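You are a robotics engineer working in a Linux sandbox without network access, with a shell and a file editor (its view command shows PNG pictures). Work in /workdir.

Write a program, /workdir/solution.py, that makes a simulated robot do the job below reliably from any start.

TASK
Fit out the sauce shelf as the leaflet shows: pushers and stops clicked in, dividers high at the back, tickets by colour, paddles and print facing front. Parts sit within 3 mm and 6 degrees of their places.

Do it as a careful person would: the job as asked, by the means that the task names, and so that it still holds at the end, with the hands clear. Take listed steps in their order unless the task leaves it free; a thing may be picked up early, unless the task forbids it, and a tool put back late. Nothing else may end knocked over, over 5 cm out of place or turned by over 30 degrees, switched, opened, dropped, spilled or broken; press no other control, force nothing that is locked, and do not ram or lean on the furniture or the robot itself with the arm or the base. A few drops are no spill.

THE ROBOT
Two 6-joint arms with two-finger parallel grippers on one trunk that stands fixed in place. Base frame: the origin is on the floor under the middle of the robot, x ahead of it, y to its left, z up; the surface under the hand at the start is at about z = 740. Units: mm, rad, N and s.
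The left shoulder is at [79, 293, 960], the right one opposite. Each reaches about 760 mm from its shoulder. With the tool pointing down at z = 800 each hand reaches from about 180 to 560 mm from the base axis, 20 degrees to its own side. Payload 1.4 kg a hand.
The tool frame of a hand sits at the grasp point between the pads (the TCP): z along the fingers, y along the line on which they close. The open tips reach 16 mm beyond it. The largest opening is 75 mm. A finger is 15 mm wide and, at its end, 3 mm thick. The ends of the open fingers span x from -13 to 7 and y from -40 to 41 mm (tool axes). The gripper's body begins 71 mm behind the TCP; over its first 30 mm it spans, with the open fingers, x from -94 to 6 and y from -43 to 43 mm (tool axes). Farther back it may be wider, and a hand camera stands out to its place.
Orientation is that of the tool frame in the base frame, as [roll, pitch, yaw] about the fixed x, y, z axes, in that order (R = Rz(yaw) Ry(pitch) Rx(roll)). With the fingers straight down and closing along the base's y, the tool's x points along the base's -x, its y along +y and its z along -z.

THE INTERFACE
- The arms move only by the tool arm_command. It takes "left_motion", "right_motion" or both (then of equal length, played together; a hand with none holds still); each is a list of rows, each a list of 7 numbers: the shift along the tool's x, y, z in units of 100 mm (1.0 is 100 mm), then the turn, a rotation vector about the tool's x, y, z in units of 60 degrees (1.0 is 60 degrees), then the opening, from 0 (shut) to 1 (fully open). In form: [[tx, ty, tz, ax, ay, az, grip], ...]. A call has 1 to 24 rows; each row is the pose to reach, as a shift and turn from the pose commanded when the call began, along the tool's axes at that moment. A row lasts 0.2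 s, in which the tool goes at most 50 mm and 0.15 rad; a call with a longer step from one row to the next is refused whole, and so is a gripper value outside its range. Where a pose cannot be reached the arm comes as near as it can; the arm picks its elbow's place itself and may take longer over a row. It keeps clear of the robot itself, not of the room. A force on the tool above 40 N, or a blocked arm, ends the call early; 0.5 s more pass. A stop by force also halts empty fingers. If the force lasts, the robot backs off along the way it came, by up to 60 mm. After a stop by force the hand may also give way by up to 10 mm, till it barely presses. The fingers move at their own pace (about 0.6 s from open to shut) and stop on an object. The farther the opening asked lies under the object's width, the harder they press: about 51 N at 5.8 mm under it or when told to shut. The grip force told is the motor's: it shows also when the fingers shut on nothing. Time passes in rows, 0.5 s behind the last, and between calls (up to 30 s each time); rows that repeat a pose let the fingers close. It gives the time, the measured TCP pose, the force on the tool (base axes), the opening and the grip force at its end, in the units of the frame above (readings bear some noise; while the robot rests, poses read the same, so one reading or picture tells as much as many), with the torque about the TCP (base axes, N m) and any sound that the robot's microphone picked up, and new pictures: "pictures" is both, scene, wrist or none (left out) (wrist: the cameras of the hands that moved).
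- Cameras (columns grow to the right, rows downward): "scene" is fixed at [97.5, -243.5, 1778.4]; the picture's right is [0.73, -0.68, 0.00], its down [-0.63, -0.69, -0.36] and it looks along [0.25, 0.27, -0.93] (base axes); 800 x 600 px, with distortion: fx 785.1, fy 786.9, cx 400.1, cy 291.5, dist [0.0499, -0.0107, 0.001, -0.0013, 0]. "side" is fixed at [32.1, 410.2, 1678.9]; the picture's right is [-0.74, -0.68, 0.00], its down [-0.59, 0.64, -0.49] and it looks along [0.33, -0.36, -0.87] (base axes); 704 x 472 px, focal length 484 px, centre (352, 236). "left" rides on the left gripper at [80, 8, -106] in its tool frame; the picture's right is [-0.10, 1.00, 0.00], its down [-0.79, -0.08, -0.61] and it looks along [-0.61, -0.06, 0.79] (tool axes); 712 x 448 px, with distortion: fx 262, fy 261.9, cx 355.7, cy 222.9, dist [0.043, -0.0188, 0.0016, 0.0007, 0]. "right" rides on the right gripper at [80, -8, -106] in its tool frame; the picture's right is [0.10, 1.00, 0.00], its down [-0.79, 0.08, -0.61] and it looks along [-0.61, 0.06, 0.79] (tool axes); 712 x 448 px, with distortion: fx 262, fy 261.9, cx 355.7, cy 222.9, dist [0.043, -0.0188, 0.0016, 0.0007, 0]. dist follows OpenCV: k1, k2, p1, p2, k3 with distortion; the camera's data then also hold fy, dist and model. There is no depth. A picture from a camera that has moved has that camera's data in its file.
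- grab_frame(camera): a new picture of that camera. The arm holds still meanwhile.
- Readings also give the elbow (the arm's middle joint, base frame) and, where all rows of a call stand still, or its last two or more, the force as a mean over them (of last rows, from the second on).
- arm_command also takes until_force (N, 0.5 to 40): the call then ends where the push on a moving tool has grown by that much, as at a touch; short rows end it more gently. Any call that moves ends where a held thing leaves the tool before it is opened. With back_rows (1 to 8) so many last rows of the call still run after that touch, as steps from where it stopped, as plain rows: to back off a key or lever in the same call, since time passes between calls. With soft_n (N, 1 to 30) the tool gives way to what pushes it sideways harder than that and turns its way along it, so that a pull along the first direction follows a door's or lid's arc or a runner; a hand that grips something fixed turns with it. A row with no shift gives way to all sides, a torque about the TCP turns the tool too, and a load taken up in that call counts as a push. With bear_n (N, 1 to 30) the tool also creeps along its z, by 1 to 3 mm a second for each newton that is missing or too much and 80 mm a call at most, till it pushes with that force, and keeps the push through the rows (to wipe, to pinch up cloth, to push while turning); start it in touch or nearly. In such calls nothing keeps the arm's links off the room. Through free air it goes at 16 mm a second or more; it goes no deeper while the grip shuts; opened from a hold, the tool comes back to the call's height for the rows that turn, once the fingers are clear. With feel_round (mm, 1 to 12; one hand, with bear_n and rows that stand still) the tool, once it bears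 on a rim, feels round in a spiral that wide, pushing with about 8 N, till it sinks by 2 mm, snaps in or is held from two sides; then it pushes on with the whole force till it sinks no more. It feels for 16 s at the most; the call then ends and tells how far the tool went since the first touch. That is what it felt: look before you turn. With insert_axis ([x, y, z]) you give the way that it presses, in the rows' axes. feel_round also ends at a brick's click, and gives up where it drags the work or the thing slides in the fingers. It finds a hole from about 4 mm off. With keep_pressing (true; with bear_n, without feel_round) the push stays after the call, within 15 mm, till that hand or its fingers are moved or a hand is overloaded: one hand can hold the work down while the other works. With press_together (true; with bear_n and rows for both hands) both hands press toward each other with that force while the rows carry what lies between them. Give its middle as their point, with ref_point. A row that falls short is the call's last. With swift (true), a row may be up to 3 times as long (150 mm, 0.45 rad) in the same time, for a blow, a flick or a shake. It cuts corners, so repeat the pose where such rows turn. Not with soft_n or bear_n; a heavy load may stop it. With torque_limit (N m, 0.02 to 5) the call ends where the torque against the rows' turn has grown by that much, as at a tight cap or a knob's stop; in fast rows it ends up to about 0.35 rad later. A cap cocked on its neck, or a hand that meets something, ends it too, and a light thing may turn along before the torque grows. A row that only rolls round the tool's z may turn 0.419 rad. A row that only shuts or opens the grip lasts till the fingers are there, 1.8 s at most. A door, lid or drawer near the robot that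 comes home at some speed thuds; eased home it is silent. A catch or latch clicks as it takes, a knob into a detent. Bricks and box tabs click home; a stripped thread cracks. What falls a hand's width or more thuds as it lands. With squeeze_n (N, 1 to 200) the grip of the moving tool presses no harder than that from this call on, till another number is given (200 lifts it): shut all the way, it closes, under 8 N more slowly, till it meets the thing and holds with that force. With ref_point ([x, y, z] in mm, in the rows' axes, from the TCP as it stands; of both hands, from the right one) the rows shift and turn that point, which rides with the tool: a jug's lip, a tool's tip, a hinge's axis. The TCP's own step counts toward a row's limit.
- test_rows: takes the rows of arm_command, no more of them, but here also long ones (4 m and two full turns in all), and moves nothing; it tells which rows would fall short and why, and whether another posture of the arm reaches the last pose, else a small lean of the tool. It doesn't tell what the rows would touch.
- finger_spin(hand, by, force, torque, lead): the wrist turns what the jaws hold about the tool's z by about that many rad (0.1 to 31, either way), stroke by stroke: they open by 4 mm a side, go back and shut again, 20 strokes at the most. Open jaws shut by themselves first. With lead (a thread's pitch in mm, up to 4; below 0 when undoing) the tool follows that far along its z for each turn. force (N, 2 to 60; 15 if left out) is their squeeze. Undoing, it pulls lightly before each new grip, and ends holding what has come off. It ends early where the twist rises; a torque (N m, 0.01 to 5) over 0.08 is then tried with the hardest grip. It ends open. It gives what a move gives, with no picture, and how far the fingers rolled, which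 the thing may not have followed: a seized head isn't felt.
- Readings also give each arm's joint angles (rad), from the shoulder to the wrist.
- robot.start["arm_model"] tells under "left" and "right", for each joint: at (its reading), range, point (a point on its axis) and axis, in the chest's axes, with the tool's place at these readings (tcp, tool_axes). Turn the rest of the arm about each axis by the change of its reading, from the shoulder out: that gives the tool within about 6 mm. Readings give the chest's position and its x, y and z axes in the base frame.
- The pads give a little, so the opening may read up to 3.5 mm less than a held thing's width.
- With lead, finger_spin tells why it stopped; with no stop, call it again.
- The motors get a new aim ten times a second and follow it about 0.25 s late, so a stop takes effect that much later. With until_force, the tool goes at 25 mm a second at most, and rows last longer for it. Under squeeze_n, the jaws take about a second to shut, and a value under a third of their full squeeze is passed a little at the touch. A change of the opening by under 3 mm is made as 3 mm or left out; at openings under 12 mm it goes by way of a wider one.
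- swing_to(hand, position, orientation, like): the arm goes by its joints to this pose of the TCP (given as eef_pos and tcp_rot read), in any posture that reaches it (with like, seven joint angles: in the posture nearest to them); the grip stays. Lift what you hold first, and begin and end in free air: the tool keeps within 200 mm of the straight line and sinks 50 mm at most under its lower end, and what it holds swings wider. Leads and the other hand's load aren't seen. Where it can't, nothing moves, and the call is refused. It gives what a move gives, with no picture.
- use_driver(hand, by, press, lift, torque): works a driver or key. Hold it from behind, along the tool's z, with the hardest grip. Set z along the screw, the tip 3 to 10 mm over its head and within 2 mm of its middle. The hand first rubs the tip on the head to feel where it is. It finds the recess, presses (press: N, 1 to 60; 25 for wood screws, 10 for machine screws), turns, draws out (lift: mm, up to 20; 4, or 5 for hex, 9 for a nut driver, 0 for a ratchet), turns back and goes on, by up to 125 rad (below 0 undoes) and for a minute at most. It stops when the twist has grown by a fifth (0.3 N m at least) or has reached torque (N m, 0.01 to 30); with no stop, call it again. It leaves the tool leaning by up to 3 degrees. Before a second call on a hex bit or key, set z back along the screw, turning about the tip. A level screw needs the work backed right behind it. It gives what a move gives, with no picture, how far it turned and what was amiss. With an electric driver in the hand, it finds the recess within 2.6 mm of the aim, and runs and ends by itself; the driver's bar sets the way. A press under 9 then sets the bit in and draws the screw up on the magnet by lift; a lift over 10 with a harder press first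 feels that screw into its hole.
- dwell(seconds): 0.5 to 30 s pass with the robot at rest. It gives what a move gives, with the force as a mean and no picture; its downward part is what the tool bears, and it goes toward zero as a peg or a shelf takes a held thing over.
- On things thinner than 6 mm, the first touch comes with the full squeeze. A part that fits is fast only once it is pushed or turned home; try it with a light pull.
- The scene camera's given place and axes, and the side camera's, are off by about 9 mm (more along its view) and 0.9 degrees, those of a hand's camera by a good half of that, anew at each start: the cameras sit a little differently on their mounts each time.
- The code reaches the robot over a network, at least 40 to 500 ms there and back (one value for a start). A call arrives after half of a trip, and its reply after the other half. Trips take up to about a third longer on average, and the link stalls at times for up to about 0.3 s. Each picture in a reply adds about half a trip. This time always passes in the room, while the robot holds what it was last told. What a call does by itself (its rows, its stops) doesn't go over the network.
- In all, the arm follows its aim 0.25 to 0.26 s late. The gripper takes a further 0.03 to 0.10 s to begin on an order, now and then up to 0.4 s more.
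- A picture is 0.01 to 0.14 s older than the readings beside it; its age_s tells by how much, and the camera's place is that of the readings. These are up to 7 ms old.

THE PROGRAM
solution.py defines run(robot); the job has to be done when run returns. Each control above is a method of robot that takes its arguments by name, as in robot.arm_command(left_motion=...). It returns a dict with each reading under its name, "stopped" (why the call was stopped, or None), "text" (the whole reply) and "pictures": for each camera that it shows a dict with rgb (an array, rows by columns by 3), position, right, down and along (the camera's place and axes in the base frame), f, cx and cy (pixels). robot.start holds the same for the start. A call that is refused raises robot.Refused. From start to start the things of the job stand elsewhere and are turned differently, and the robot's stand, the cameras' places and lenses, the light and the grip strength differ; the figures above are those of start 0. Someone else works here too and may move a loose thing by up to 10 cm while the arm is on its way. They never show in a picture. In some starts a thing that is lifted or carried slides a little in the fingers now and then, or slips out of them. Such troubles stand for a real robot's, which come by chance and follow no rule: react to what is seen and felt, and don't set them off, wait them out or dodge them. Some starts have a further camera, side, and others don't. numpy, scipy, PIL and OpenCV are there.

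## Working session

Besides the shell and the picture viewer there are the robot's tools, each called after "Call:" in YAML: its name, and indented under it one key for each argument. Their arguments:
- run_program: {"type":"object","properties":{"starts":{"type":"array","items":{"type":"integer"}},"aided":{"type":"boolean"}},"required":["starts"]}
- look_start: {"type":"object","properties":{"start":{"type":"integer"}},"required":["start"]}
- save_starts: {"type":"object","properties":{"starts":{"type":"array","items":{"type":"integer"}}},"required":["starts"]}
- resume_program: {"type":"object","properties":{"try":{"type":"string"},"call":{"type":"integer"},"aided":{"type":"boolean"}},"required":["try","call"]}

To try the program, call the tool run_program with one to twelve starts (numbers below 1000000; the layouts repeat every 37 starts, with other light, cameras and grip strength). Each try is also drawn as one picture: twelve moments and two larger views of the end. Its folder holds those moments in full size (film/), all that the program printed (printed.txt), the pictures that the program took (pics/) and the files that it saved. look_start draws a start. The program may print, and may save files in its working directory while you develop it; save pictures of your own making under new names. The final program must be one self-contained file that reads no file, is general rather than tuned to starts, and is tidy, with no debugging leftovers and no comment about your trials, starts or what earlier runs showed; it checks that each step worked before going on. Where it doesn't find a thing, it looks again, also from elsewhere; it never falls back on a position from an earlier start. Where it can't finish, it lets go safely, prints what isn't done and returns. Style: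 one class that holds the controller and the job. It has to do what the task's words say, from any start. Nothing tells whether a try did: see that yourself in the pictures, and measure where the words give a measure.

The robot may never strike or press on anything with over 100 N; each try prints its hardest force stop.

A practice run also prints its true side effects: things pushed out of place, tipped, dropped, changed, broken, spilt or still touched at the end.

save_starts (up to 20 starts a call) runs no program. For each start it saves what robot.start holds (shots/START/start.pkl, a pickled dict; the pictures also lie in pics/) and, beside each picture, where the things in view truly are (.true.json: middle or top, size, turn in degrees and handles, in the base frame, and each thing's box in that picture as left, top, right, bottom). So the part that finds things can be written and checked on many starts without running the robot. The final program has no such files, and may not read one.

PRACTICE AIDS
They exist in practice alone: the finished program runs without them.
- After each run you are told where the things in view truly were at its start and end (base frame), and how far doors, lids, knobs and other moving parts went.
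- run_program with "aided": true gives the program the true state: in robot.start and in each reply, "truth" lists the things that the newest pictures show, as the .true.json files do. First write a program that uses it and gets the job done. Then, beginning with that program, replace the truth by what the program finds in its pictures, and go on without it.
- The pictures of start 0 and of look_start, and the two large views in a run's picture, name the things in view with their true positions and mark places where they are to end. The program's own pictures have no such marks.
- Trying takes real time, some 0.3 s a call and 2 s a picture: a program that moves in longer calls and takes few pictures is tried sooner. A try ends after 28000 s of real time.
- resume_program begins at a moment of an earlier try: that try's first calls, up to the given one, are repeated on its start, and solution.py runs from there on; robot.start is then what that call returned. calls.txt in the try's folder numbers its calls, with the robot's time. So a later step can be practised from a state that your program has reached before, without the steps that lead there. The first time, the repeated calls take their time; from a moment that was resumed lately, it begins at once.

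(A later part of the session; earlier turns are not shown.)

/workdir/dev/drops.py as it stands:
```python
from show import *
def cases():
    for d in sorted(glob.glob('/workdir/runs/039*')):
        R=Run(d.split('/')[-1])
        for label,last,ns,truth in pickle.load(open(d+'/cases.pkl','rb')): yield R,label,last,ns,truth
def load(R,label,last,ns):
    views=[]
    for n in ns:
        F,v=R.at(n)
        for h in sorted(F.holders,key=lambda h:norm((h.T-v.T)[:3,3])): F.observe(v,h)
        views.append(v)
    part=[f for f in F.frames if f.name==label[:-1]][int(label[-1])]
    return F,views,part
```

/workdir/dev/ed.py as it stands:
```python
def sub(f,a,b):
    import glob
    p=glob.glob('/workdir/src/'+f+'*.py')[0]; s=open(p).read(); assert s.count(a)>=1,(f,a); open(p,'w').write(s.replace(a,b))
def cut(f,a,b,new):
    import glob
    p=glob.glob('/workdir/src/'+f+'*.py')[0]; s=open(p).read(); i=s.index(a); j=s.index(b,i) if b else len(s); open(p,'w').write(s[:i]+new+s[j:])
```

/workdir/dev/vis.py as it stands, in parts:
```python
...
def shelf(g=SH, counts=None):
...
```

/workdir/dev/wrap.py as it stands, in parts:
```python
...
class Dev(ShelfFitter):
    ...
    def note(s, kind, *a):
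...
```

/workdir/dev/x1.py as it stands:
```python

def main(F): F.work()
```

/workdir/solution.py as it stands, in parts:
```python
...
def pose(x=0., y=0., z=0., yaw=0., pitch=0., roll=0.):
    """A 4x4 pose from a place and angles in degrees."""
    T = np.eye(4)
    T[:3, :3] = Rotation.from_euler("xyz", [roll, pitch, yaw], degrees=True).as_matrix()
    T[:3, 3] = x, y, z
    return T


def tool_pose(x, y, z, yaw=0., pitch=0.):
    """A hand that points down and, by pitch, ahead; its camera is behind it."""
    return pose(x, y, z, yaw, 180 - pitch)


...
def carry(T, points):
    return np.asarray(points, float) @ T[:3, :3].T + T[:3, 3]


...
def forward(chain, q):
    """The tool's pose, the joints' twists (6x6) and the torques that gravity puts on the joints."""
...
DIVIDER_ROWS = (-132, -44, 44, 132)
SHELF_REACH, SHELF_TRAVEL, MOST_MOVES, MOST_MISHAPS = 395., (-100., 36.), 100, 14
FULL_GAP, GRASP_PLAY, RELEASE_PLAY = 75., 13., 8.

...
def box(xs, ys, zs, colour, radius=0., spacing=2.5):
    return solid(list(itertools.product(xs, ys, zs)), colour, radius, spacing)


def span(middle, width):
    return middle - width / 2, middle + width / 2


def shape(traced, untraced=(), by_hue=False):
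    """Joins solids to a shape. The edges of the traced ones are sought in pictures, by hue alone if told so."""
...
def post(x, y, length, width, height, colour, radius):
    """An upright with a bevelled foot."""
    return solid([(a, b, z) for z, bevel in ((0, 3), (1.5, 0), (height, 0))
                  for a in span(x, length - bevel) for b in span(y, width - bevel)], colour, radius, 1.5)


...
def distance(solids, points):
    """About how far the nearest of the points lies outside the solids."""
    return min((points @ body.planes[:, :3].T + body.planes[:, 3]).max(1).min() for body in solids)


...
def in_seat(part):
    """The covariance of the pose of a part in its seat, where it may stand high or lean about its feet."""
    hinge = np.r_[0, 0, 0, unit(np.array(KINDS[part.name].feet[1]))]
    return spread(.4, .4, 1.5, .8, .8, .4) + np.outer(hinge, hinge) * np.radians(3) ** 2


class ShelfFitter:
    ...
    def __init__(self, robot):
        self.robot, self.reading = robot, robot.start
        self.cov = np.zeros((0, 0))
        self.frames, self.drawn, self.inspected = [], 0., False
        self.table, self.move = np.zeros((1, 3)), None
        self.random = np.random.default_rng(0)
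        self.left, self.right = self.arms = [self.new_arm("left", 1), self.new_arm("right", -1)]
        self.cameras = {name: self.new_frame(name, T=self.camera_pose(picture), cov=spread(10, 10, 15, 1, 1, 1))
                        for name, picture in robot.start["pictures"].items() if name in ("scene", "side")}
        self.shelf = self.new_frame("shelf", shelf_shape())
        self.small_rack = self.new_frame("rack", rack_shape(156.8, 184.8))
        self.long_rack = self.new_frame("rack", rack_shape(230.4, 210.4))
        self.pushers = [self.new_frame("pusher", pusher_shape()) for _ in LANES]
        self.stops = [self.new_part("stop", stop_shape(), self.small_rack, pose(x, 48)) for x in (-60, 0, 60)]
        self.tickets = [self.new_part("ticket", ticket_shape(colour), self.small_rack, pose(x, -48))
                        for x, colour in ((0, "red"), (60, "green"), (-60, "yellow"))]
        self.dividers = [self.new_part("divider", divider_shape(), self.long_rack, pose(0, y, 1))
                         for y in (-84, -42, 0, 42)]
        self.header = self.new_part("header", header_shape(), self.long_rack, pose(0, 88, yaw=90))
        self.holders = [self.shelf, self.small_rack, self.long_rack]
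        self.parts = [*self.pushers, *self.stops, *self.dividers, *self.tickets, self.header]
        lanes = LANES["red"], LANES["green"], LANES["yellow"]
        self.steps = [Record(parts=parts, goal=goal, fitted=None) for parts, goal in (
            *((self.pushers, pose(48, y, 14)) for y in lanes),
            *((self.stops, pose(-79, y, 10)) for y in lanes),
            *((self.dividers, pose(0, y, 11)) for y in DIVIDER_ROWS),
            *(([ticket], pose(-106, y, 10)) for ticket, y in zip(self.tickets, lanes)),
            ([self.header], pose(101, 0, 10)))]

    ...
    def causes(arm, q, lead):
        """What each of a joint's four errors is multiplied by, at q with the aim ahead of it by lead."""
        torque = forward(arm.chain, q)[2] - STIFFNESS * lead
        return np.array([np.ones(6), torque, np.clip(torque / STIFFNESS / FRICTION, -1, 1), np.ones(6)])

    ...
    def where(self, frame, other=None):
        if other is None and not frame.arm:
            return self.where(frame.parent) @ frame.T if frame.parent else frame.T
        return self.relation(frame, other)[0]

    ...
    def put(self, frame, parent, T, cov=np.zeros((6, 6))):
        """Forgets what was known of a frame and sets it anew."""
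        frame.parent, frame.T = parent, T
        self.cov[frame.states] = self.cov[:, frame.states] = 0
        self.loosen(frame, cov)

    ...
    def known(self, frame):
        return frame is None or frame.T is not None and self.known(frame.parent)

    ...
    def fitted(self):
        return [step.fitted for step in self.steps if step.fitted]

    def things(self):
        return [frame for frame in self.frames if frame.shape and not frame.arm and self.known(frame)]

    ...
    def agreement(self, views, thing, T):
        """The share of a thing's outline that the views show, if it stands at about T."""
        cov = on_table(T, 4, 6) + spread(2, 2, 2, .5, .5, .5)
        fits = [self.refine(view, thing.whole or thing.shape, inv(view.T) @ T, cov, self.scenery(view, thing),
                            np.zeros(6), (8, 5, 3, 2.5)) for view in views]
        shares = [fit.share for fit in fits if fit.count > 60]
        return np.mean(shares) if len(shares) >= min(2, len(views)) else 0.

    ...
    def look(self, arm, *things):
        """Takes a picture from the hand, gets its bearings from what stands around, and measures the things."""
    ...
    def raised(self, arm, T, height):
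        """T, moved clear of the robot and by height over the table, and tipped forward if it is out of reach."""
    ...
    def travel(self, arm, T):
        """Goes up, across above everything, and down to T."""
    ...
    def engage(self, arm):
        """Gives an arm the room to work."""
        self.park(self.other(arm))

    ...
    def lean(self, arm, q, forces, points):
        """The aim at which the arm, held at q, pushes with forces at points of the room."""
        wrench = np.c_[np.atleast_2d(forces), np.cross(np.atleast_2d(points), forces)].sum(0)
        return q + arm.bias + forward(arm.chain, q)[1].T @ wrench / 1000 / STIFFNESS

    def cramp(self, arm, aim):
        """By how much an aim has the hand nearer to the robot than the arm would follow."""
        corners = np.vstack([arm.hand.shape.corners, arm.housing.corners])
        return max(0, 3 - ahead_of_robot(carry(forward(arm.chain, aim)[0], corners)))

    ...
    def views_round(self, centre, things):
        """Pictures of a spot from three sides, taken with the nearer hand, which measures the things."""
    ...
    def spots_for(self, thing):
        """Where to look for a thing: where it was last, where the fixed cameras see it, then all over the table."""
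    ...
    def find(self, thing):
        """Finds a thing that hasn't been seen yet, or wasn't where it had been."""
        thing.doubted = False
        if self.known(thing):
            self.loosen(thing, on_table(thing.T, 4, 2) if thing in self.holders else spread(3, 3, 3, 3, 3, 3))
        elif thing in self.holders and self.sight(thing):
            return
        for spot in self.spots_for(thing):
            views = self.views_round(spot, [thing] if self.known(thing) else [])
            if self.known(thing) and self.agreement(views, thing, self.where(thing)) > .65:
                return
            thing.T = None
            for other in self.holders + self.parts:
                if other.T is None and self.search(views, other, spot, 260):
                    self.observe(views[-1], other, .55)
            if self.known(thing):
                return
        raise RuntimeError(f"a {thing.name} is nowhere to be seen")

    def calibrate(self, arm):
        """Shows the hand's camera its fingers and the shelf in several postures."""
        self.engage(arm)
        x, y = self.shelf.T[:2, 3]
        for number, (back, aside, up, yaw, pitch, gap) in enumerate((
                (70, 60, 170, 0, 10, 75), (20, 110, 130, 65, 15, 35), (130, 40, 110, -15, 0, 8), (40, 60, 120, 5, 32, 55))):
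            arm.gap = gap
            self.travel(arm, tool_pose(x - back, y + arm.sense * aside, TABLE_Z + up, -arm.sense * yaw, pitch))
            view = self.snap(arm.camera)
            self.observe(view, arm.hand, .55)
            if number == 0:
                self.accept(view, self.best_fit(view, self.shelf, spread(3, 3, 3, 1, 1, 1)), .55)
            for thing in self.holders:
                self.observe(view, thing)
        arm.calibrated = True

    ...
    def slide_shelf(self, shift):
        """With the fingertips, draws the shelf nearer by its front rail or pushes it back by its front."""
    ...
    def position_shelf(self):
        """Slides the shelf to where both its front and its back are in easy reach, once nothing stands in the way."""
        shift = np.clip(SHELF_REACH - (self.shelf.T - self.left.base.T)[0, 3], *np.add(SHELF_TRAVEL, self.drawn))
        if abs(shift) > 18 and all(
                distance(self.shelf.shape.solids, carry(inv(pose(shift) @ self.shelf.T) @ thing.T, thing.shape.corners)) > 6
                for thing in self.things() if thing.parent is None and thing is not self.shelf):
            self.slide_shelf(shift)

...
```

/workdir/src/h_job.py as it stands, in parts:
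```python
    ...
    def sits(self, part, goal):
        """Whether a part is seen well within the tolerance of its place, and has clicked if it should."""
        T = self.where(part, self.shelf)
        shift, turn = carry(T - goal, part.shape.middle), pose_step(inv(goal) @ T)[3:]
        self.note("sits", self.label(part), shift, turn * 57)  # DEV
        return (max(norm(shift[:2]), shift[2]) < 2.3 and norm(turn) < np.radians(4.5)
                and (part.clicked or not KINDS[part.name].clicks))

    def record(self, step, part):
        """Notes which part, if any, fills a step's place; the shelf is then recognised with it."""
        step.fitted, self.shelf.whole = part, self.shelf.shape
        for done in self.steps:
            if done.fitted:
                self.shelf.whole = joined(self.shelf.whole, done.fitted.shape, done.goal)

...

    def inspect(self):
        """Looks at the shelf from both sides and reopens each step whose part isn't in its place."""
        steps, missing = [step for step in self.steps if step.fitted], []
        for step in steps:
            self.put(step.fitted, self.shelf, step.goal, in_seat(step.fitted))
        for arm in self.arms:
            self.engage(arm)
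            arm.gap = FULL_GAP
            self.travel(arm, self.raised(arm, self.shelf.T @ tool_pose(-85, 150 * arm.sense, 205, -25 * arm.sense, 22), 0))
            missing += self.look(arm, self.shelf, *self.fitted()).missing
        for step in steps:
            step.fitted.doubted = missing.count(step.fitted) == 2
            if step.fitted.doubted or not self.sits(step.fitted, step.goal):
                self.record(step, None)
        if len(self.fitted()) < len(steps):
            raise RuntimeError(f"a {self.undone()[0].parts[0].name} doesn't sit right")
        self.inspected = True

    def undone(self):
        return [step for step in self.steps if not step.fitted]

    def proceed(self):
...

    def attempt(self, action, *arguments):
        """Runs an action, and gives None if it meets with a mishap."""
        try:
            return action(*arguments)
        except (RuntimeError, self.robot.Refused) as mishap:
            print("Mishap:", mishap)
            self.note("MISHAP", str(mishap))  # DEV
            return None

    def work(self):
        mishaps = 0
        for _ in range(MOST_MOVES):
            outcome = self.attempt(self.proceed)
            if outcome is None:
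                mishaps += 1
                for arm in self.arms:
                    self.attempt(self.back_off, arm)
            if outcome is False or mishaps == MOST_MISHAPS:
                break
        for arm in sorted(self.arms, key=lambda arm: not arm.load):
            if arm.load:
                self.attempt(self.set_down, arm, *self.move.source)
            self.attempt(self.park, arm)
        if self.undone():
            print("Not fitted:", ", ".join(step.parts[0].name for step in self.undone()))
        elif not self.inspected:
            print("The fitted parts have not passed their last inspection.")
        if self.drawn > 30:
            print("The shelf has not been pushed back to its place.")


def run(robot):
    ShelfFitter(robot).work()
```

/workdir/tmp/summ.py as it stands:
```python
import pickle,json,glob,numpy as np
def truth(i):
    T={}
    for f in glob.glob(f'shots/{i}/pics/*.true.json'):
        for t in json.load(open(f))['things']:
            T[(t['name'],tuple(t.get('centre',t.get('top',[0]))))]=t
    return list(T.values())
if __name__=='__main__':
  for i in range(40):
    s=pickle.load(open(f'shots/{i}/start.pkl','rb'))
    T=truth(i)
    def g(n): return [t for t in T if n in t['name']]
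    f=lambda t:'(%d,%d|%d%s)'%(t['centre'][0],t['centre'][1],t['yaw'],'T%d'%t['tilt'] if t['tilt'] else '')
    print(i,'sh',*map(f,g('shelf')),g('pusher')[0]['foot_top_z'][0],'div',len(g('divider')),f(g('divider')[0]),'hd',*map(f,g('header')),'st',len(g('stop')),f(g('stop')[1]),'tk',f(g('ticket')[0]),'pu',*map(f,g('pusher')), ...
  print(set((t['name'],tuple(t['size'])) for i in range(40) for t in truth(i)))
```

```bash
cd /workdir; cat dev/ed.py dev/build.py; cat dev/ev; ls dev tmp | head -100; cat dev/fallen.py
```

```text
def sub(f,a,b):
    import glob
    p=glob.glob('/workdir/src/'+f+'*.py')[0]; s=open(p).read(); assert s.count(a)>=1,(f,a); open(p,'w').write(s.replace(a,b))
def cut(f,a,b,new):
    import glob
    p=glob.glob('/workdir/src/'+f+'*.py')[0]; s=open(p).read(); i=s.index(a); j=s.index(b,i) if b else len(s); open(p,'w').write(s[:i]+new+s[j:])
"""build.py [final | tail.py ...] -> solution.py ; always writes tmp/sol.py (importable, with DEV lines)"""
import sys,glob,re
body=''.join(open(f).read() for f in sorted(glob.glob('/workdir/src/[a-z]_*.py')))
open('/workdir/tmp/sol.py','w').write(body)
if sys.argv[1:]==['final']:
    open('/workdir/solution.py','w').write(''.join(l for l in body.splitlines(True) if '# DEV' not in l))
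elif sys.argv[1:]:
    open('/workdir/solution.py','w').write(body+''.join(open(f).read() if f.endswith('.py') else f+'\n' for f in ['/workdir/dev/wrap.py']+sys.argv[1:]))
#!/bin/bash
# ev RUN [from [to]] : main events only
f=$(ls -d /workdir/runs/$1*|head -1)/log.txt
awk -F'[][]' -v a=${2:-0} -v b=${3:-99999} '$2+0>=a && $2+0<=b' $f | grep "${G:-move \|MISHAP\|stopped \[\|SLID\|watch\| gap }" | grep -v "MISHAP.*stopped short" | sed "s/  */ /g; s/\['t: [0-9.]*', //; s/hand out of reach, approached as far as the arm can//; s/, \"[a-z]* joints allow[^\"]*\"\]//; s/the arm would meet the robot's//; s/; the commanded pose is now the measured one//; s/\([0-9]\.[0-9]\)[0-9]/\1/g" | cut -c1-${W:-150}
dev:
base.py
build.py
cam.py
dims.py
drops.py
dry.py
e1.py
e2.py
e3.py
e4.py
e5.py
e6.py
ed.py
ev
faces.py
fallen.py
kin.py
lg
mont.py
prior.py
replay.py
resume.py
seats.py
show.py
sits.py
state.py
tries.py
vis.py
wig.py
wrap.py
x1.py
x2.py
x3.py
zoom.py

tmp:
a.png
b.png
c004.pkl
c004b.pkl
cal.pkl
e.py
e.txt
ed1.py
ed2.py
ed3.py
fallen_0.pkl
fallen_1.pkl
fallen_10.pkl
fallen_11.pkl
fallen_12.pkl
fallen_13.pkl
fallen_14.pkl
fallen_15.pkl
fallen_16.pkl
fallen_17.pkl
fallen_18.pkl
fallen_19.pkl
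fallen_2.pkl
fallen_20.pkl
fallen_21.pkl
fallen_22.pkl
fallen_23.pkl
fallen_24.pkl
fallen_25.pkl
fallen_26.pkl
fallen_27.pkl
fallen_28.pkl
fallen_29.pkl
fallen_3.pkl
fallen_30.pkl
fallen_31.pkl
fallen_32.pkl
fallen_33.pkl
fallen_34.pkl
fallen_35.pkl
fallen_36.pkl
fallen_37.pkl
fallen_38.pkl
fallen_39.pkl
fallen_4.pkl
fallen_5.pkl
fallen_6.pkl
fallen_7.pkl
fallen_8.pkl
fallen_9.pkl
fi.pkl
m0.png
m1.png
m2.png
o.txt
o1
o2
plot.py
r5.pkl
resume.py
sh.pkl
sol.py
src_037
from drops import *
import time
NAME=dict(stop='front stop',divider='lane divider',header='header sign',ticket0='marinara',ticket1='pesto',ticket2='alfredo')
want=[int(a) for a in sys.argv[2:]]; done={}
for k,(R,label,last,ns,truth) in enumerate(cases()):
    if sys.argv[1]=='a' and k>=20 or sys.argv[1]=='b' and k<20: continue
    f='/workdir/tmp/fallen_%d.pkl'%k
    if want and k not in want:
        if os.path.exists(f): done[R.dir,label]=pickle.load(open(f,'rb'))
        continue
    F,views,part=load(R,label,last,ns); part.last=last
    for (d,l),T in done.items():
        if d==R.dir: F.put([f for f in F.frames if f.name==l[:-1]][int(l[-1])],None,T)
    F.notes.clear(); F.search_fallen(views,part,carry(last,part.shape.middle)[:2]); T=part.T; mid=(part.shape.corners.min(0)+part.shape.corners.max(0))/2
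    b=max([x[3:] for x in F.notes if x[0]=='try'],key=lambda x:x[0]/2+x[1]); s='%d %s %.2f %.2f '%(k,label,*b)
    if T is not None:
        c=[(norm(carry(T,mid)-x['centre']),x['tilt'],np.degrees(np.arccos(T[2,2]))) for x in truth if NAME.get(label,NAME.get(label[:-1])) in x['name']]
        s+='%.0f/%.0f:%.0f '%min(c)+'x%s'%T[:3,0].round(0).astype(int)
        if part.name=='ticket': s+=' L'+','.join('%.1f'%F.lettering(v,part,inv(v.T)@T) for v in views)
        goal=[st.goal for st in F.steps if any(p is part for p in st.parts)][-1]; t=time.time()
        m=F.plan(part,goal) or F.plan_pick(part,goal)
        s+=' | '+('%s %.0f %s'%(m.arm.side,m.cost,'over' if m.target[1] is None else 'goal' if m.target[1] is goal else 'rest') if m else 'NO PLAN')+' %.0fs'%(time.time()-t)
    print(s); done[R.dir,label]=T; pickle.dump(T,open(f,'wb'))
```

```bash
cd /workdir; cat > tmp/e.py <<'E'
import sys; sys.path.insert(0,'dev')
from ed import *
cut('h','    def inspect(self):','    def undone(self)','''    def inspect(self):
        """Looks at the shelf from both sides and, a few times at most, reopens a step whose part isn't in its place."""
        steps, missing = [step for step in self.steps if step.fitted], []
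        for step in steps:
            self.put(step.fitted, self.shelf, step.goal, in_seat(step.fitted))
        for arm in self.arms:
            self.engage(arm)
            arm.gap, spot = FULL_GAP, tool_pose(-85, 150 * arm.sense, 205, -25 * arm.sense, 22)
            self.travel(arm, self.raised(arm, self.shelf.T @ spot, 0))
            missing += self.look(arm, self.shelf, *self.fitted()).missing
        for step in steps:
            lost = missing.count(step.fitted) == 2
            step.faulty = lost or not self.sits(step.fitted, step.goal)
            if step.faulty and step.repeats < MOST_REPEATS:
                step.fitted.doubted, step.repeats = lost, step.repeats + 1
                self.record(step, None)
        if len(self.fitted()) < len(steps):
            raise RuntimeError(f"a {self.undone()[0].parts[0].name} doesn't sit right")
        self.inspected = True

''')
sub('c','Record(parts=parts, goal=goal, fitted=None)','Record(parts=parts, goal=goal, fitted=None, faulty=False, repeats=0)')
sub('b','SHELF_REACH, SHELF_TRAVEL, MOST_MOVES, MOST_MISHAPS = 395., (-100., 36.), 100, 14\n','SHELF_REACH, SHELF_TRAVEL = 395., (-100., 36.)\nMOST_MOVES, MOST_MISHAPS, MOST_REPEATS = 100, 16, 3\n')
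cut('h','    def work(self):','def run(robot)','''    def attempt(self, action, *arguments):
        """Runs an action; if it meets with a mishap, backs both hands off and gives None."""
        try:
            return action(*arguments)
        except (RuntimeError, self.robot.Refused) as mishap:
            print("Mishap:", mishap)
            self.note("MISHAP", str(mishap))  # DEV
            self.mishaps += 1
        for arm in self.arms if action != self.back_off else ():
            self.attempt(self.back_off, arm)
        return None

    def wind_up(self):
        """Empties and parks the hands, returns the shelf if that is still due, and tells what isn't done."""
        for arm in self.arms:
            if arm.load:
                self.attempt(self.set_down, arm, *self.move.source)
        if self.drawn > 30 and self.known(self.shelf) and not any(arm.load for arm in self.arms):
            self.attempt(self.slide_shelf, self.drawn - 8)
        for arm in self.arms:
            self.attempt(self.park, arm)
        if self.undone():
            print("Not fitted:", ", ".join(step.parts[0].name for step in self.undone()))
        for step in self.steps:
            if step.fitted and (step.faulty or not self.inspected):
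                print(f"A {step.fitted.name} is fitted, but wasn't seen to sit right at the end.")
        if self.drawn > 30:
            print("The shelf has not been pushed back to its place.")

    def work(self):
        for _ in range(MOST_MOVES):
            if self.attempt(self.proceed) is False or self.mishaps >= MOST_MISHAPS:
                break
        self.wind_up()


''')
s=open('src/h_job.py').read()
i=s.index('    def attempt(self'); j=s.index('    def attempt(self',i+10)
open('src/h_job.py','w').write(s[:i]+s[j:])
sub('c','self.frames, self.drawn, self.inspected = [], 0., False','self.frames, self.drawn, self.inspected, self.mishaps = [], 0., False, 0')
E
python tmp/e.py; python dev/build.py final; python -c "import solution"; awk 'length>120' solution.py; cat tmp/u4.py; cat dev/wrap.py
```

```text
    form.held = shape([post(0, 0, 5, 56, 28, colour, .8), price], [box(span(0, 5), span(0, 56), (26, 36), colour)], True)
                found.append((score[row, column], pose((row - shifts) * grain, (column - shifts) * grain) @ foot @ stance))
                 * Rotation.from_matrix(part.last[:3, :3]) * Rotation.from_rotvec(self.random.normal(0, 1.2, (count, 1)) * hinge))
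        return arm.base.T @ pose(*-arm.chain.origin) @ forward(arm.chain, q + (self.causes(arm, q, 0) * arm.errors).sum(0))[0]
                    costs[place, hold] += weight * self.cramp(arm, self.lean(arm, q, (-1, 0, -force), poses[place, :3, 3]))
        """Measures things from the hand and tells if it saw them; one that has left its place is marked to be sought."""
            if self.known(thing) and self.agreement(views, thing, self.where(thing)) > (.65 if thing in self.holders else .8):
                (70, 60, 170, 0, 10, 75), (20, 110, 130, 65, 15, 35), (130, 40, 110, -15, 0, 8), (40, 60, 120, 5, 32, 55))):
                distance(self.shelf.shape.solids, carry(inv(pose(shift) @ self.shelf.T) @ thing.T, thing.shape.corners)) > 6
import sys,pickle,time; sys.path[:0]=['tmp','dev']
from show import *
from summ import truth
for i in map(int,sys.argv[1:]):
    s=pickle.load(open(f'shots/{i}/start.pkl','rb')); TT=truth(i); t0=time.time()
    c=np.array([t for t in TT if 'header' in t['name']][0]['centre'][:2])+[10,-393]
    F=ShelfFitter(Record(start=s)); F.shelf.T=pose(*c,740); F.small_rack.T=pose(*(c+(55,-295)),740); F.long_rack.T=pose(*(c+(-10,305)),740)
    for p,t in zip(F.pushers,[t for t in TT if t['name']=='pusher']): p.T=pusher_T(t)
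    F.table=ConvexHull(np.vstack([carry(F.where(t),t.shape.corners)[:,:2] for t in F.things()])).equations
    o=[]
    if 0:
        S=stances(F.pushers[0].shape,45); rg=np.random.default_rng(i)
        for p in F.pushers: p.T=pose(*p.T[:2,3],740)@S[rg.integers(len(S))]; o.append(str(p.T[2,:3].round(1)))
    for step in F.steps:
        F.shelf.T[0,3]=np.clip(F.shelf.T[0,3],440,468)
        for _ in range(5):
            try: m=F.choose(step)
            except RuntimeError: o.append('FAIL'); break
            H=F.where(m.part)@m.grasp.T; F.put(m.part,*m.target); m.final=m.target[1] is step.goal
            o.append('%s%s%d%s%s'%(m.part.name[0].upper(),m.arm.side[0],round(np.degrees(np.arctan2(-H[2,0],-H[2,2]))),'*' if m.grasp.cost else '','>' if not m.final else '(%d)'%m.cost if m.cost>10 else ''))
            if m.final: step.fitted=m.part; break
    print(i,c,*o,'%.1fs'%(time.time()-t0),flush=True)


# ======================================================= dev wrapper
import pickle, time, traceback, os
np.set_printoptions(precision=2, suppress=True, linewidth=200)
def deg(v): return np.r_[v[:3], np.degrees(v[3:])]
class Spy:
    def __init__(s, robot): s.robot = robot; s.start = robot.start; s.Refused = robot.Refused; s.n = 0; s.last = robot.start; s.rt = 0
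    def __getattr__(s, k):
        def call(**kw):
            s.n += 1; t = time.time(); s.last = getattr(s.robot, k)(**kw); s.rt += time.time() - t; return s.last
        return call
class Dev(ShelfFitter):
    log = []; lines = []; marks = []
    def say(s, *a): s.lines.append('[%d] ' % s.robot.n + ' '.join(('%.2f' % x if isinstance(x, float) else str(x)) for x in a))
    def label(s, t): return t.name + str([f is t for f in s.frames if f.name == t.name].index(True))
    def state(s):
        d = {k: v for k, v in s.__dict__.items() if k != 'robot'}; d['reading'] = {k: v for k, v in s.reading.items() if k != 'pictures'}
        forms = [f.shape for f in s.frames]
        for f in s.frames: f.shape = None
        whole, s.shelf.whole = s.shelf.whole, None
        b = pickle.dumps(d); s.shelf.whole = whole
        for f, x in zip(s.frames, forms): f.shape = x
        return b
    def snap(s, camera):
        v = super().snap(camera); v.n = s.robot.n; p = s.robot.last['pictures'][camera.name]
        import zlib
        s.log.append(('snap', v.n, camera.name, {k: x for k, x in p.items() if k != 'rgb'}, zlib.compress(s.state(), 1))); return v
    def note(s, kind, *a):
        if kind == 'fit':
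            view, thing, T, cov, fit, blur = a; found = fit.share >= .7
            s.say('  fit', s.label(thing), 'OK ' if found else 'BAD', 'sh %.2f n %d blur %.1f chi %.0f' % (fit.share, fit.count, blur, fit.step @ inv(cov) @ fit.step), deg(fit.step))
            if fit.count: s.log.append(('fit', view.n, s.label(thing), T @ step_pose(fit.step), fit.rim.points.astype(np.float32), fit.good, found))
        elif kind == 'try': a[3] > .55 and s.say('   try', s.label(a[0]), a[1][:3, 3], a[1][2, :3], float(a[2]), float(a[3]))
        elif kind == 'mark':
            s.say('MARK', *a); s.marks.append((s.robot.n, a, s.state()))
        else: s.say(kind, *a)
def restore(F, b):
    forms = [f.shape for f in F.frames]; F.__dict__.update(pickle.loads(b))
    for f, x in zip(F.frames, forms): f.shape = x; f.whole = None
    F.record(F.steps[0], F.steps[0].fitted)
RESUME = None
def run(robot):
    t0 = time.time(); spy = Spy(robot)
    if RESUME:
        import base64, zlib
        start, n, b = pickle.loads(zlib.decompress(base64.b64decode(RESUME))); now = spy.start; spy.start = start
        F = Dev(spy); restore(F, b); spy.n = n
    else: F = Dev(spy)
    try: main(F)
    except Exception: F.say(traceback.format_exc()); print(traceback.format_exc()[-1500:])
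    print('calls', spy.n, 'robot t', F.reading['t'], 'real %.0f in calls %.0f' % (time.time() - t0, spy.rt))
    st = dict(spy.start); st['pictures'] = {c: {k: x for k, x in p.items() if k != 'rgb'} for c, p in st['pictures'].items()}
    pickle.dump(dict(start=st, log=F.log, marks=F.marks), open('log.pkl', 'wb')); open('log.txt', 'w').write('\n'.join(F.lines) + '\n')
```

```bash
cd /workdir; export OMP_NUM_THREADS=1; cat > tmp/e.py <<'E'
import sys; sys.path.insert(0,'dev')
from ed import *
sub('b','''    form.held = shape([post(0, 0, 5, 56, 28, colour, .8), price], [box(span(0, 5), span(0, 56), (26, 36), colour)], True)
''','''    top = box(span(0, 5), span(0, 56), (26, 36), colour)
    form.held = shape([post(0, 0, 5, 56, 28, colour, .8), price], [top], by_hue=True)
''')
sub('d','''                found.append((score[row, column], pose((row - shifts) * grain, (column - shifts) * grain) @ foot @ stance))
''','''                shift = pose((row - shifts) * grain, (column - shifts) * grain)
                found.append((score[row, column], shift @ foot @ stance))
''')
sub('d','''                 * Rotation.from_matrix(part.last[:3, :3]) * Rotation.from_rotvec(''','''                 * Rotation.from_matrix(part.last[:3, :3])
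                 * Rotation.from_rotvec(''')
sub('e','''        return arm.base.T @ pose(*-arm.chain.origin) @ forward(arm.chain, q + (self.causes(arm, q, 0) * arm.errors).sum(0))[0]
''','''        tool = forward(arm.chain, q + (self.causes(arm, q, 0) * arm.errors).sum(0))[0]
        return arm.base.T @ pose(*-arm.chain.origin) @ tool
''')
sub('f','''                    costs[place, hold] += weight * self.cramp(arm, self.lean(arm, q, (-1, 0, -force), poses[place, :3, 3]))
''','''                    aim = self.lean(arm, q, (-1, 0, -force), poses[place, :3, 3])
                    costs[place, hold] += weight * self.cramp(arm, aim)
''')
sub('g','"""Measures things from the hand and tells if it saw them; one that has left its place is marked to be sought."""','"""Measures things from the hand and tells if it saw them; one that has left its place is to be sought."""')
sub('h','''        for spot in self.spots_for(thing):
            views = self.views_round(spot, [thing] if self.known(thing) else [])
            if self.known(thing) and self.agreement(views, thing, self.where(thing)) > (.65 if thing in self.holders else .8):
''','''        enough = .65 if thing in self.holders else .8
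        for spot in self.spots_for(thing):
            views = self.views_round(spot, [thing] if self.known(thing) else [])
            if self.known(thing) and self.agreement(views, thing, self.where(thing)) > enough:
''')
sub('h','''        for number, (back, aside, up, yaw, pitch, gap) in enumerate((
                (70, 60, 170, 0, 10, 75), (20, 110, 130, 65, 15, 35), (130, 40, 110, -15, 0, 8), (40, 60, 120, 5, 32, 55))):
''','''        postures = ((70, 60, 170, 0, 10, 75), (20, 110, 130, 65, 15, 35),
                    (130, 40, 110, -15, 0, 8), (40, 60, 120, 5, 32, 55))
        for number, (back, aside, up, yaw, pitch, gap) in enumerate(postures):
''')
cut('h','        if abs(shift) > 18 and all(','            self.slide_shelf(shift)','''        loose = np.vstack([carry(thing.T, thing.shape.corners) for thing in self.things()
                           if thing.parent is None and thing is not self.shelf])
        if abs(shift) > 18 and distance(self.shelf.shape.solids, carry(inv(pose(shift) @ self.shelf.T), loose)) > 6:
''')
E
python tmp/e.py; python dev/build.py final; python -c "import solution"; awk 'length>120' solution.py; (python tmp/u4.py $(seq 0 18) > tmp/o1 2>&1 &  python tmp/u4.py $(seq 19 36) > tmp/o2 2>&1; wait); cat tmp/o1 tmp/o2 | sed 's/ S[lr].*H/ .. H/' | cut -c1-150; grep -c FAIL tmp/o1 tmp/o2
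```

```text
0 [410.  60.] Pl15 Pr0> Pl15 Pr-37> Pr15 .. Hl38 9.9s
1 [510.  60.] Pr15> Pl15 Pr30* Pr8> Pr45> Pr15 .. Hl52 13.0s
2 [460. 110.] Pl7 Pr38* Pr7> Pl15 .. Hl45 7.5s
3 [510.  60.] Pr15> Pl15 Pr30* Pr8> Pr45> Pr15 .. Hl52 13.2s
4 [510. -40.] Pr23*(10) Pr8> Pr45> Pr15 Pr15> Pr45> Pr15 .. Hl60*(10) 11.2s
5 [560.  10.] Pr38* Pr23* Pr15 .. Hl52* 5.3s
6 [410.  10.] Pr15> Pl15 Pr-7> Pl15 Pr-7> Pr15 .. Hl45 11.3s
7 [510.  60.] Pl30* Pr15> Pl15 Pr-37> Pr15 .. Hl52 9.8s
8 [410. -90.] Pr15 Pr0 Pr-7> Pr15 .. Hl52*(18) 7.9s
9 [410.  60.] Pl15 Pr7> Pl15 Pr-37> Pr15 .. Hl38 9.1s
10 [560.  10.] Pr38* Pr23* Pr15 .. Hl52* 5.5s
11 [560. -90.] Pr23* Pr15 Pr15 .. Hl60*(11) 6.9s
12 [560.  10.] Pr38* Pr23* Pr15> Pr45> Pr15 .. Hl52* 10.9s
13 [460. 110.] Pl15 Pr45> Pl15 Pr15> Pr-37> Pl15 .. Hl45 10.4s
14 [460. -40.] Pr30* Pr15 Pr15 .. Hl60*(10) 6.9s
15 [460. -40.] Pr30* Pr15 Pr45> Pr15 .. Hl60*(10) 7.6s
16 [560. -40.] Pr30* Pr15 Pr15> Pr45> Pr15 .. Hl60*(10) 7.7s
17 [460. -90.] Pr23* Pr15 Pr7 .. Hl60*(11) 7.2s
18 [410.  60.] Pr15> Pl15 Pr-37> Pl15 Pr15> Pr52> Pr15 .. Hl38 15.1s
19 [510.  60.] Pl30* Pr30* Pr-38> Pr15 .. Hl52 8.3s
20 [460.  60.] Pl15 Pr30* Pr8> Pr45> Pr15 .. Hl52 8.3s
21 [510.  60.] Pr15> Pl15 Pr30* Pr8> Pr45> Pr15 .. Hl52 13.8s
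22 [460. -40.] Pr30* Pr15 Pr7 .. Hl60*(10) 7.9s
23 [460. -40.] Pr30* Pr15 Pr7 .. Hl60*(10) 6.4s
24 [460.  60.] Pl15 Pl23* Pr15> Pr45> Pr15 .. Hl52 8.4s
25 [460. -90.] Pr15> Pr23* Pr-37> Pr15 Pr15> Pr52> Pr15 .. Hl60*(11) 12.3s
26 [510. -40.] Pr30* Pr15 Pr15 .. Hl60*(10) 7.1s
27 [460.  10.] Pr7> Pl15 Pr23* Pr-37> Pr15 .. Hl52 12.5s
28 [460. -40.] Pr15> Pl15 Pr7> Pr45> Pr15 Pr-37> Pr7 .. Hl60*(10) 20.3s
29 [560.  10.] Pr45> Pl15 Pr-37> Pl30* Pr45> Pr15 .. Hl52* 9.2s
30 [460.  60.] Pl23* Pr7> Pl15 Pr15> Pr45> Pr15 .. Hl52 7.6s
31 [510. -40.] Pr30* Pr15 Pr-37> Pr15 .. Hl60*(10) 9.1s
32 [510.  10.] Pr38* Pr23* Pr15 .. Hl52*(10) 6.1s
33 [510. -40.] Pr23*(10) Pr45> Pr15 Pr8> Pr45> Pr15 .. Hl60*(10) 10.0s
34 [460. -90.] Pr23* Pr45> Pr15 Pr15> Pr45> Pr15 .. Hl60*(11) 10.7s
35 [510.  60.] Pr15> Pl15 Pr30* Pr15 .. Hl52 6.1s
36 [510. -40.] Pr30* Pr45> Pr15 Pr-37> Pr15 .. Hl60*(10) 10.7s
tmp/o1:0
tmp/o2:0
```

Call:
run_program:
  starts: [300,313,326,339]

```text
start 300: the program ran to its end; ended at 1312 s after 989 calls; force stops 0; side effects: none; picture: runs/040_start300/film.png
truly, at the start (base frame, mm): lane divider middle [500.0, 181.0, 775.0], turned -90.0 degrees; lane divider middle [500.0, 223.0, 775.0], turned -90.0 degrees; lane divider middle [500.0, 265.0, 775.0], turned -90.0 degrees; lane divider middle [500.0, 307.0, 775.0], turned -90.0 degrees; marinara ticket middle [565.0, -383.0, 758.0], turned -90.0 degrees; pesto ticket middle [625.0, -383.0, 758.0], turned -90.0 degrees; alfredo ticket middle [505.0, -383.0, 758.0], turned -90.0 degrees; header sign middle [500.0, 353.0, 800.0], turned 0.0 degrees; pusher middle [352.0, -209.0, 769.0], turned -75.0 degrees; front stop middle [505.0, -287.0, 766.0], turned -90.0 degrees; pusher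 middle [357.0, -345.0, 759.0], turned 34.0 degrees; front stop middle [565.0, -287.0, 766.0], turned -90.0 degrees; pusher middle [427.0, -435.0, 759.0], turned 82.0 degrees; front stop middle [625.0, -287.0, 766.0], turned -90.0 degrees; sealed dip cup middle [385.0, 498.0, 760.0], turned -90.0 degrees; frozen spinach stromboli middle [525.0, 498.0, 756.0], turned -93.0 degrees
truly, at the end (base frame, mm): lane divider middle [501.0, -171.0, 785.0], turned -91.0 degrees; lane divider middle [502.0, -83.0, 785.0], turned -91.0 degrees; lane divider middle [503.0, 4.0, 785.0], turned -91.0 degrees; lane divider middle [504.0, 92.0, 785.0], turned -91.0 degrees; marinara ticket middle [397.0, 49.0, 768.0], turned -91.0 degrees; pesto ticket middle [396.0, -38.0, 768.0], turned -91.0 degrees; alfredo ticket middle [395.0, -126.0, 768.0], turned -91.0 degrees; header sign middle [603.0, -41.0, 810.0], turned -91.0 degrees; pusher middle [549.0, 48.0, 783.0], turned -91.0 degrees; front stop middle [425.0, 50.0, 776.0], turned -91.0 degrees; pusher middle [548.0, -40.0, 783.0], turned -91.0 degrees; front stop middle [424.0, -38.0, 776.0], turned -91.0 degrees; pusher middle [547.0, -128.0, 783.0], turned -91.0 degrees; front stop middle [423.0, -126.0, 776.0], turned -91.0 degrees; sealed dip cup middle [385.0, 498.0, 760.0], turned -90.0 degrees; brown pizza box left front ear middle [354.0, 648.0, 741.0], turned to 0.0 degrees (shut 90.0, open 0.0)
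truly, parts that move: brown pizza box left front ear turns from 90 (shut) to 0 (open) degrees: 0 at the start, 0 to 0 on the way, 0 at the end
Mishap: the ticket doesn't go in
Mishap: the ticket doesn't go in

start 313: the program ran to its end; ended at 496 s after 289 calls; force stops 0; side effects: none; picture: runs/040_start313/film.png
truly, at the start (base frame, mm): lane divider middle [450.0, 131.0, 775.0], turned -90.0 degrees; lane divider middle [450.0, 173.0, 775.0], turned -90.0 degrees; lane divider middle [450.0, 215.0, 775.0], turned -90.0 degrees; lane divider middle [450.0, 257.0, 775.0], turned -90.0 degrees; marinara ticket middle [515.0, -433.0, 758.0], turned -90.0 degrees; pesto ticket middle [575.0, -433.0, 758.0], turned -90.0 degrees; alfredo ticket middle [455.0, -433.0, 758.0], turned -90.0 degrees; header sign middle [450.0, 303.0, 800.0], turned 0.0 degrees; pusher middle [295.0, -256.0, 769.0], turned -86.0 degrees; front stop middle [455.0, -337.0, 766.0], turned -90.0 degrees; pusher middle [311.0, -347.0, 769.0], turned -67.0 degrees; front stop middle [515.0, -337.0, 766.0], turned -90.0 degrees; pusher middle [347.0, -471.0, 769.0], turned -110.0 degrees; front stop middle [575.0, -337.0, 766.0], turned -90.0 degrees; sealed dip cup middle [335.0, 448.0, 760.0], turned -90.0 degrees; frozen spinach stromboli middle [475.0, 448.0, 756.0], turned -93.0 degrees
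truly, at the end (base frame, mm): lane divider middle [450.0, 131.0, 775.0], turned -90.0 degrees; lane divider middle [450.0, 173.0, 775.0], turned -90.0 degrees; lane divider middle [450.0, 215.0, 775.0], turned -90.0 degrees; lane divider middle [450.0, 257.0, 775.0], turned -90.0 degrees; marinara ticket middle [515.0, -433.0, 758.0], turned -90.0 degrees; pesto ticket middle [575.0, -433.0, 758.0], turned -90.0 degrees; alfredo ticket middle [455.0, -433.0, 758.0], turned -90.0 degrees; header sign middle [450.0, 303.0, 800.0], turned 0.0 degrees; pusher middle [295.0, -256.0, 769.0], turned -86.0 degrees; front stop middle [455.0, -337.0, 766.0], turned -90.0 degrees; pusher middle [505.0, -90.0, 783.0], turned -90.0 degrees; front stop middle [515.0, -337.0, 766.0], turned -90.0 degrees; pusher middle [505.0, -2.0, 783.0], turned -90.0 degrees; front stop middle [575.0, -337.0, 766.0], turned -90.0 degrees; sealed dip cup middle [335.0, 448.0, 760.0], turned -90.0 degrees; brown pizza box left front ear middle [304.0, 598.0, 741.0], turned to 0.0 degrees (shut 90.0, open 0.0)
truly, parts that move: brown pizza box left front ear turns from 90 (shut) to 0 (open) degrees: 0 at the start, 0 to 0 on the way, 0 at the end
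Mishap: the left arm stopped short (out of reach)
Mishap: the left arm stopped short (out of reach)
Mishap: the left arm stopped short (out of reach)
Mishap: the left arm stopped short (out of reach)
Mishap: the left arm stopped short (out of reach)
Mishap: the left arm stopped short (out of reach)
Mishap: the left arm stopped short (out of reach)
Mishap: the left arm stopped short (out of reach)
Mishap: the left arm stopped short (out of reach)
Mishap: the left arm stopped short (out of reach)
Mishap: the left arm stopped short (out of reach)
Mishap: the left arm stopped short (out of reach)
Mishap: the left arm stopped short (out of reach)
Mishap: the left arm stopped short (out of reach)
Mishap: the left arm stopped short (out of reach)
Mishap: the left arm stopped short (out of reach)
Not fitted: pusher, stop, stop, stop, divider, divider, divider, divider, ticket, ticket, ticket, header
A pusher is fitted, but wasn't seen to sit right at the end.
A pusher is fitted, but wasn't seen to sit right at the end.

start 326: the program ran to its end; ended at 1013 s after 620 calls; force stops 0; side effects: none; picture: runs/040_start326/film.png
truly, at the start (base frame, mm): lane divider middle [450.0, 281.0, 775.0], turned -90.0 degrees; lane divider middle [450.0, 323.0, 775.0], turned -90.0 degrees; lane divider middle [450.0, 365.0, 775.0], turned -90.0 degrees; lane divider middle [450.0, 407.0, 775.0], turned -90.0 degrees; marinara ticket middle [515.0, -283.0, 758.0], turned -90.0 degrees; pesto ticket middle [575.0, -283.0, 758.0], turned -90.0 degrees; alfredo ticket middle [455.0, -283.0, 758.0], turned -90.0 degrees; header sign middle [450.0, 453.0, 800.0], turned 0.0 degrees; pusher middle [364.0, -152.0, 769.0], turned -98.0 degrees; front stop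 middle [455.0, -187.0, 766.0], turned -90.0 degrees; pusher middle [298.0, -259.0, 769.0], turned -80.0 degrees; front stop middle [515.0, -187.0, 766.0], turned -90.0 degrees; pusher middle [375.0, -297.0, 759.0], turned -106.0 degrees; front stop middle [575.0, -187.0, 766.0], turned -90.0 degrees; sauce shelf middle [460.0, 60.0, 752.0], turned -90.0 degrees; punch carrier middle [495.0, -685.0, 751.0], turned -90.0 degrees
truly, at the end (base frame, mm): lane divider middle [460.0, -72.0, 785.0], turned -90.0 degrees; lane divider middle [459.0, 17.0, 785.0], turned -90.0 degrees; lane divider middle [459.0, 104.0, 785.0], turned -90.0 degrees; lane divider middle [459.0, 192.0, 785.0], turned -90.0 degrees; marinara ticket middle [353.0, 148.0, 768.0], turned -90.0 degrees; pesto ticket middle [353.0, 60.0, 768.0], turned -90.0 degrees; alfredo ticket middle [353.0, -28.0, 768.0], turned -90.0 degrees; header sign middle [560.0, 61.0, 810.0], turned -90.0 degrees; pusher middle [505.0, 148.0, 783.0], turned -90.0 degrees; front stop middle [381.0, 148.0, 776.0], turned -90.0 degrees; pusher middle [505.0, 60.0, 783.0], turned -90.0 degrees; front stop middle [381.0, 60.0, 776.0], turned -90.0 degrees; pusher middle [505.0, -28.0, 783.0], turned -91.0 degrees; front stop middle [381.0, -28.0, 776.0], turned -90.0 degrees; sealed dip cup middle [335.0, 598.0, 760.0], turned -90.0 degrees; frozen spinach stromboli middle [475.0, 598.0, 756.0], turned -93.0 degrees

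start 339: the program ran to its end; ended at 939 s after 687 calls; force stops 0; side effects: none; picture: runs/040_start339/film.png
truly, at the start (base frame, mm): lane divider middle [400.0, 231.0, 775.0], turned -90.0 degrees; lane divider middle [400.0, 273.0, 775.0], turned -90.0 degrees; lane divider middle [400.0, 315.0, 775.0], turned -90.0 degrees; lane divider middle [400.0, 357.0, 775.0], turned -90.0 degrees; marinara ticket middle [465.0, -333.0, 758.0], turned -90.0 degrees; pesto ticket middle [525.0, -333.0, 758.0], turned -90.0 degrees; alfredo ticket middle [405.0, -333.0, 758.0], turned -90.0 degrees; header sign middle [400.0, 403.0, 800.0], turned 0.0 degrees; pusher middle [330.0, -209.0, 769.0], turned -90.0 degrees; front stop middle [405.0, -237.0, 766.0], turned -90.0 degrees; pusher middle [241.0, -276.0, 769.0], turned -105.0 degrees; front stop middle [465.0, -237.0, 766.0], turned -90.0 degrees; pusher middle [248.0, -380.0, 769.0], turned -110.0 degrees; front stop middle [525.0, -237.0, 766.0], turned -90.0 degrees; sauce shelf middle [410.0, 10.0, 752.0], turned -90.0 degrees; punch carrier middle [445.0, -735.0, 751.0], turned -90.0 degrees
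truly, at the end (base frame, mm): lane divider middle [440.0, -122.0, 785.0], turned -90.0 degrees; lane divider middle [441.0, -34.0, 785.0], turned -90.0 degrees; lane divider middle [442.0, 54.0, 785.0], turned -90.0 degrees; lane divider middle [442.0, 142.0, 785.0], turned -90.0 degrees; marinara ticket middle [336.0, 98.0, 768.0], turned -90.0 degrees; pesto ticket middle [335.0, 10.0, 768.0], turned -91.0 degrees; alfredo ticket middle [335.0, -78.0, 768.0], turned -90.0 degrees; header sign middle [542.0, 10.0, 810.0], turned -90.0 degrees; pusher middle [487.0, 98.0, 783.0], turned -90.0 degrees; front stop middle [362.0, 10.0, 776.0], turned -91.0 degrees; pusher middle [487.0, 10.0, 783.0], turned -90.0 degrees; front stop middle [363.0, 98.0, 776.0], turned -91.0 degrees; pusher middle [486.0, -78.0, 783.0], turned -90.0 degrees; front stop middle [362.0, -78.0, 776.0], turned -91.0 degrees; sealed dip cup middle [285.0, 548.0, 760.0], turned -90.0 degrees; frozen spinach stromboli middle [425.0, 548.0, 756.0], turned -93.0 degrees
Mishap: the left arm stopped short (stopped in row 2 (left hand): the held thing left the tool; the commanded pose is now the measured one)
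```

```bash
cd /workdir; ls runs/040_start313; sed -n '125,160p' runs/040_start313/calls.txt | cut -c1-250
```

```text
calls.txt
film
film.png
pics
printed.txt
solution.py
125 260.4 s arm_command
126 264.6 s arm_command
127 269.4 s arm_command
128 270.6 s arm_command
129 271.6 s swing_to
130 272.9 s arm_command
131 274.3 s arm_command
132 275.5 s arm_command
133 276.8 s arm_command
134 278.0 s arm_command
135 279.2 s arm_command
136 282.4 s arm_command
137 283.4 s arm_command
138 284.6 s arm_command
139 285.6 s swing_to
140 286.9 s arm_command
141 288.1 s arm_command
142 289.3 s arm_command
143 290.6 s arm_command
144 292.0 s arm_command
145 293.2 s arm_command
146 296.5 s arm_command
147 297.5 s arm_command
148 298.6 s arm_command
149 299.6 s swing_to
150 301.0 s arm_command
151 302.3 s arm_command
152 303.5 s arm_command
153 304.9 s arm_command
154 306.2 s arm_command
155 307.4 s arm_command
156 310.4 s arm_command
157 311.4 s arm_command
158 312.5 s arm_command
159 313.5 s swing_to
160 314.9 s arm_command
```

View /workdir/runs/040_start313/film.png

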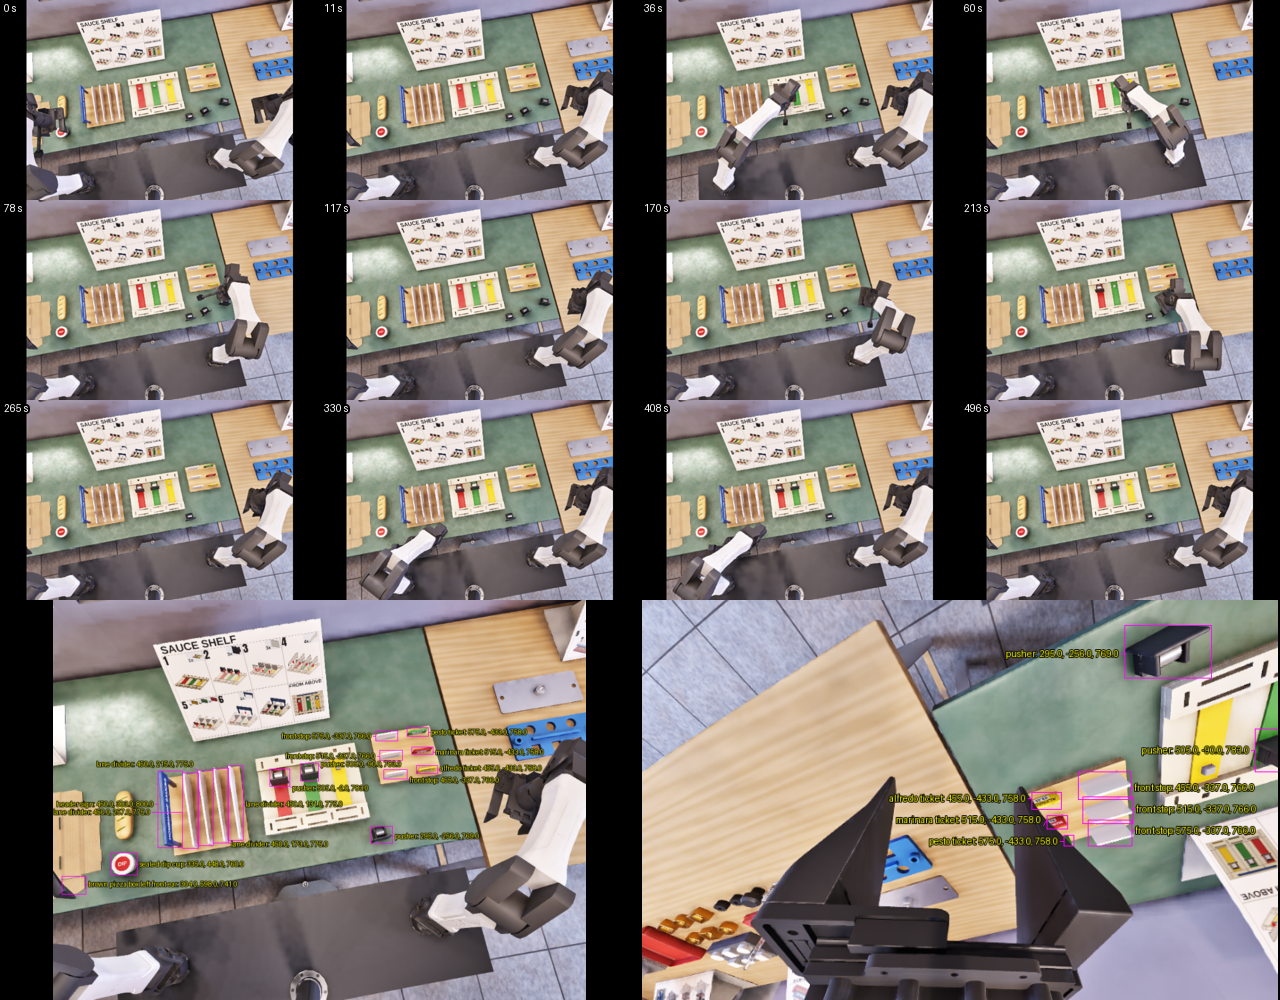

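```bash
cd /workdir; python dev/build.py dev/x1.py
```

```text
(no output)
```

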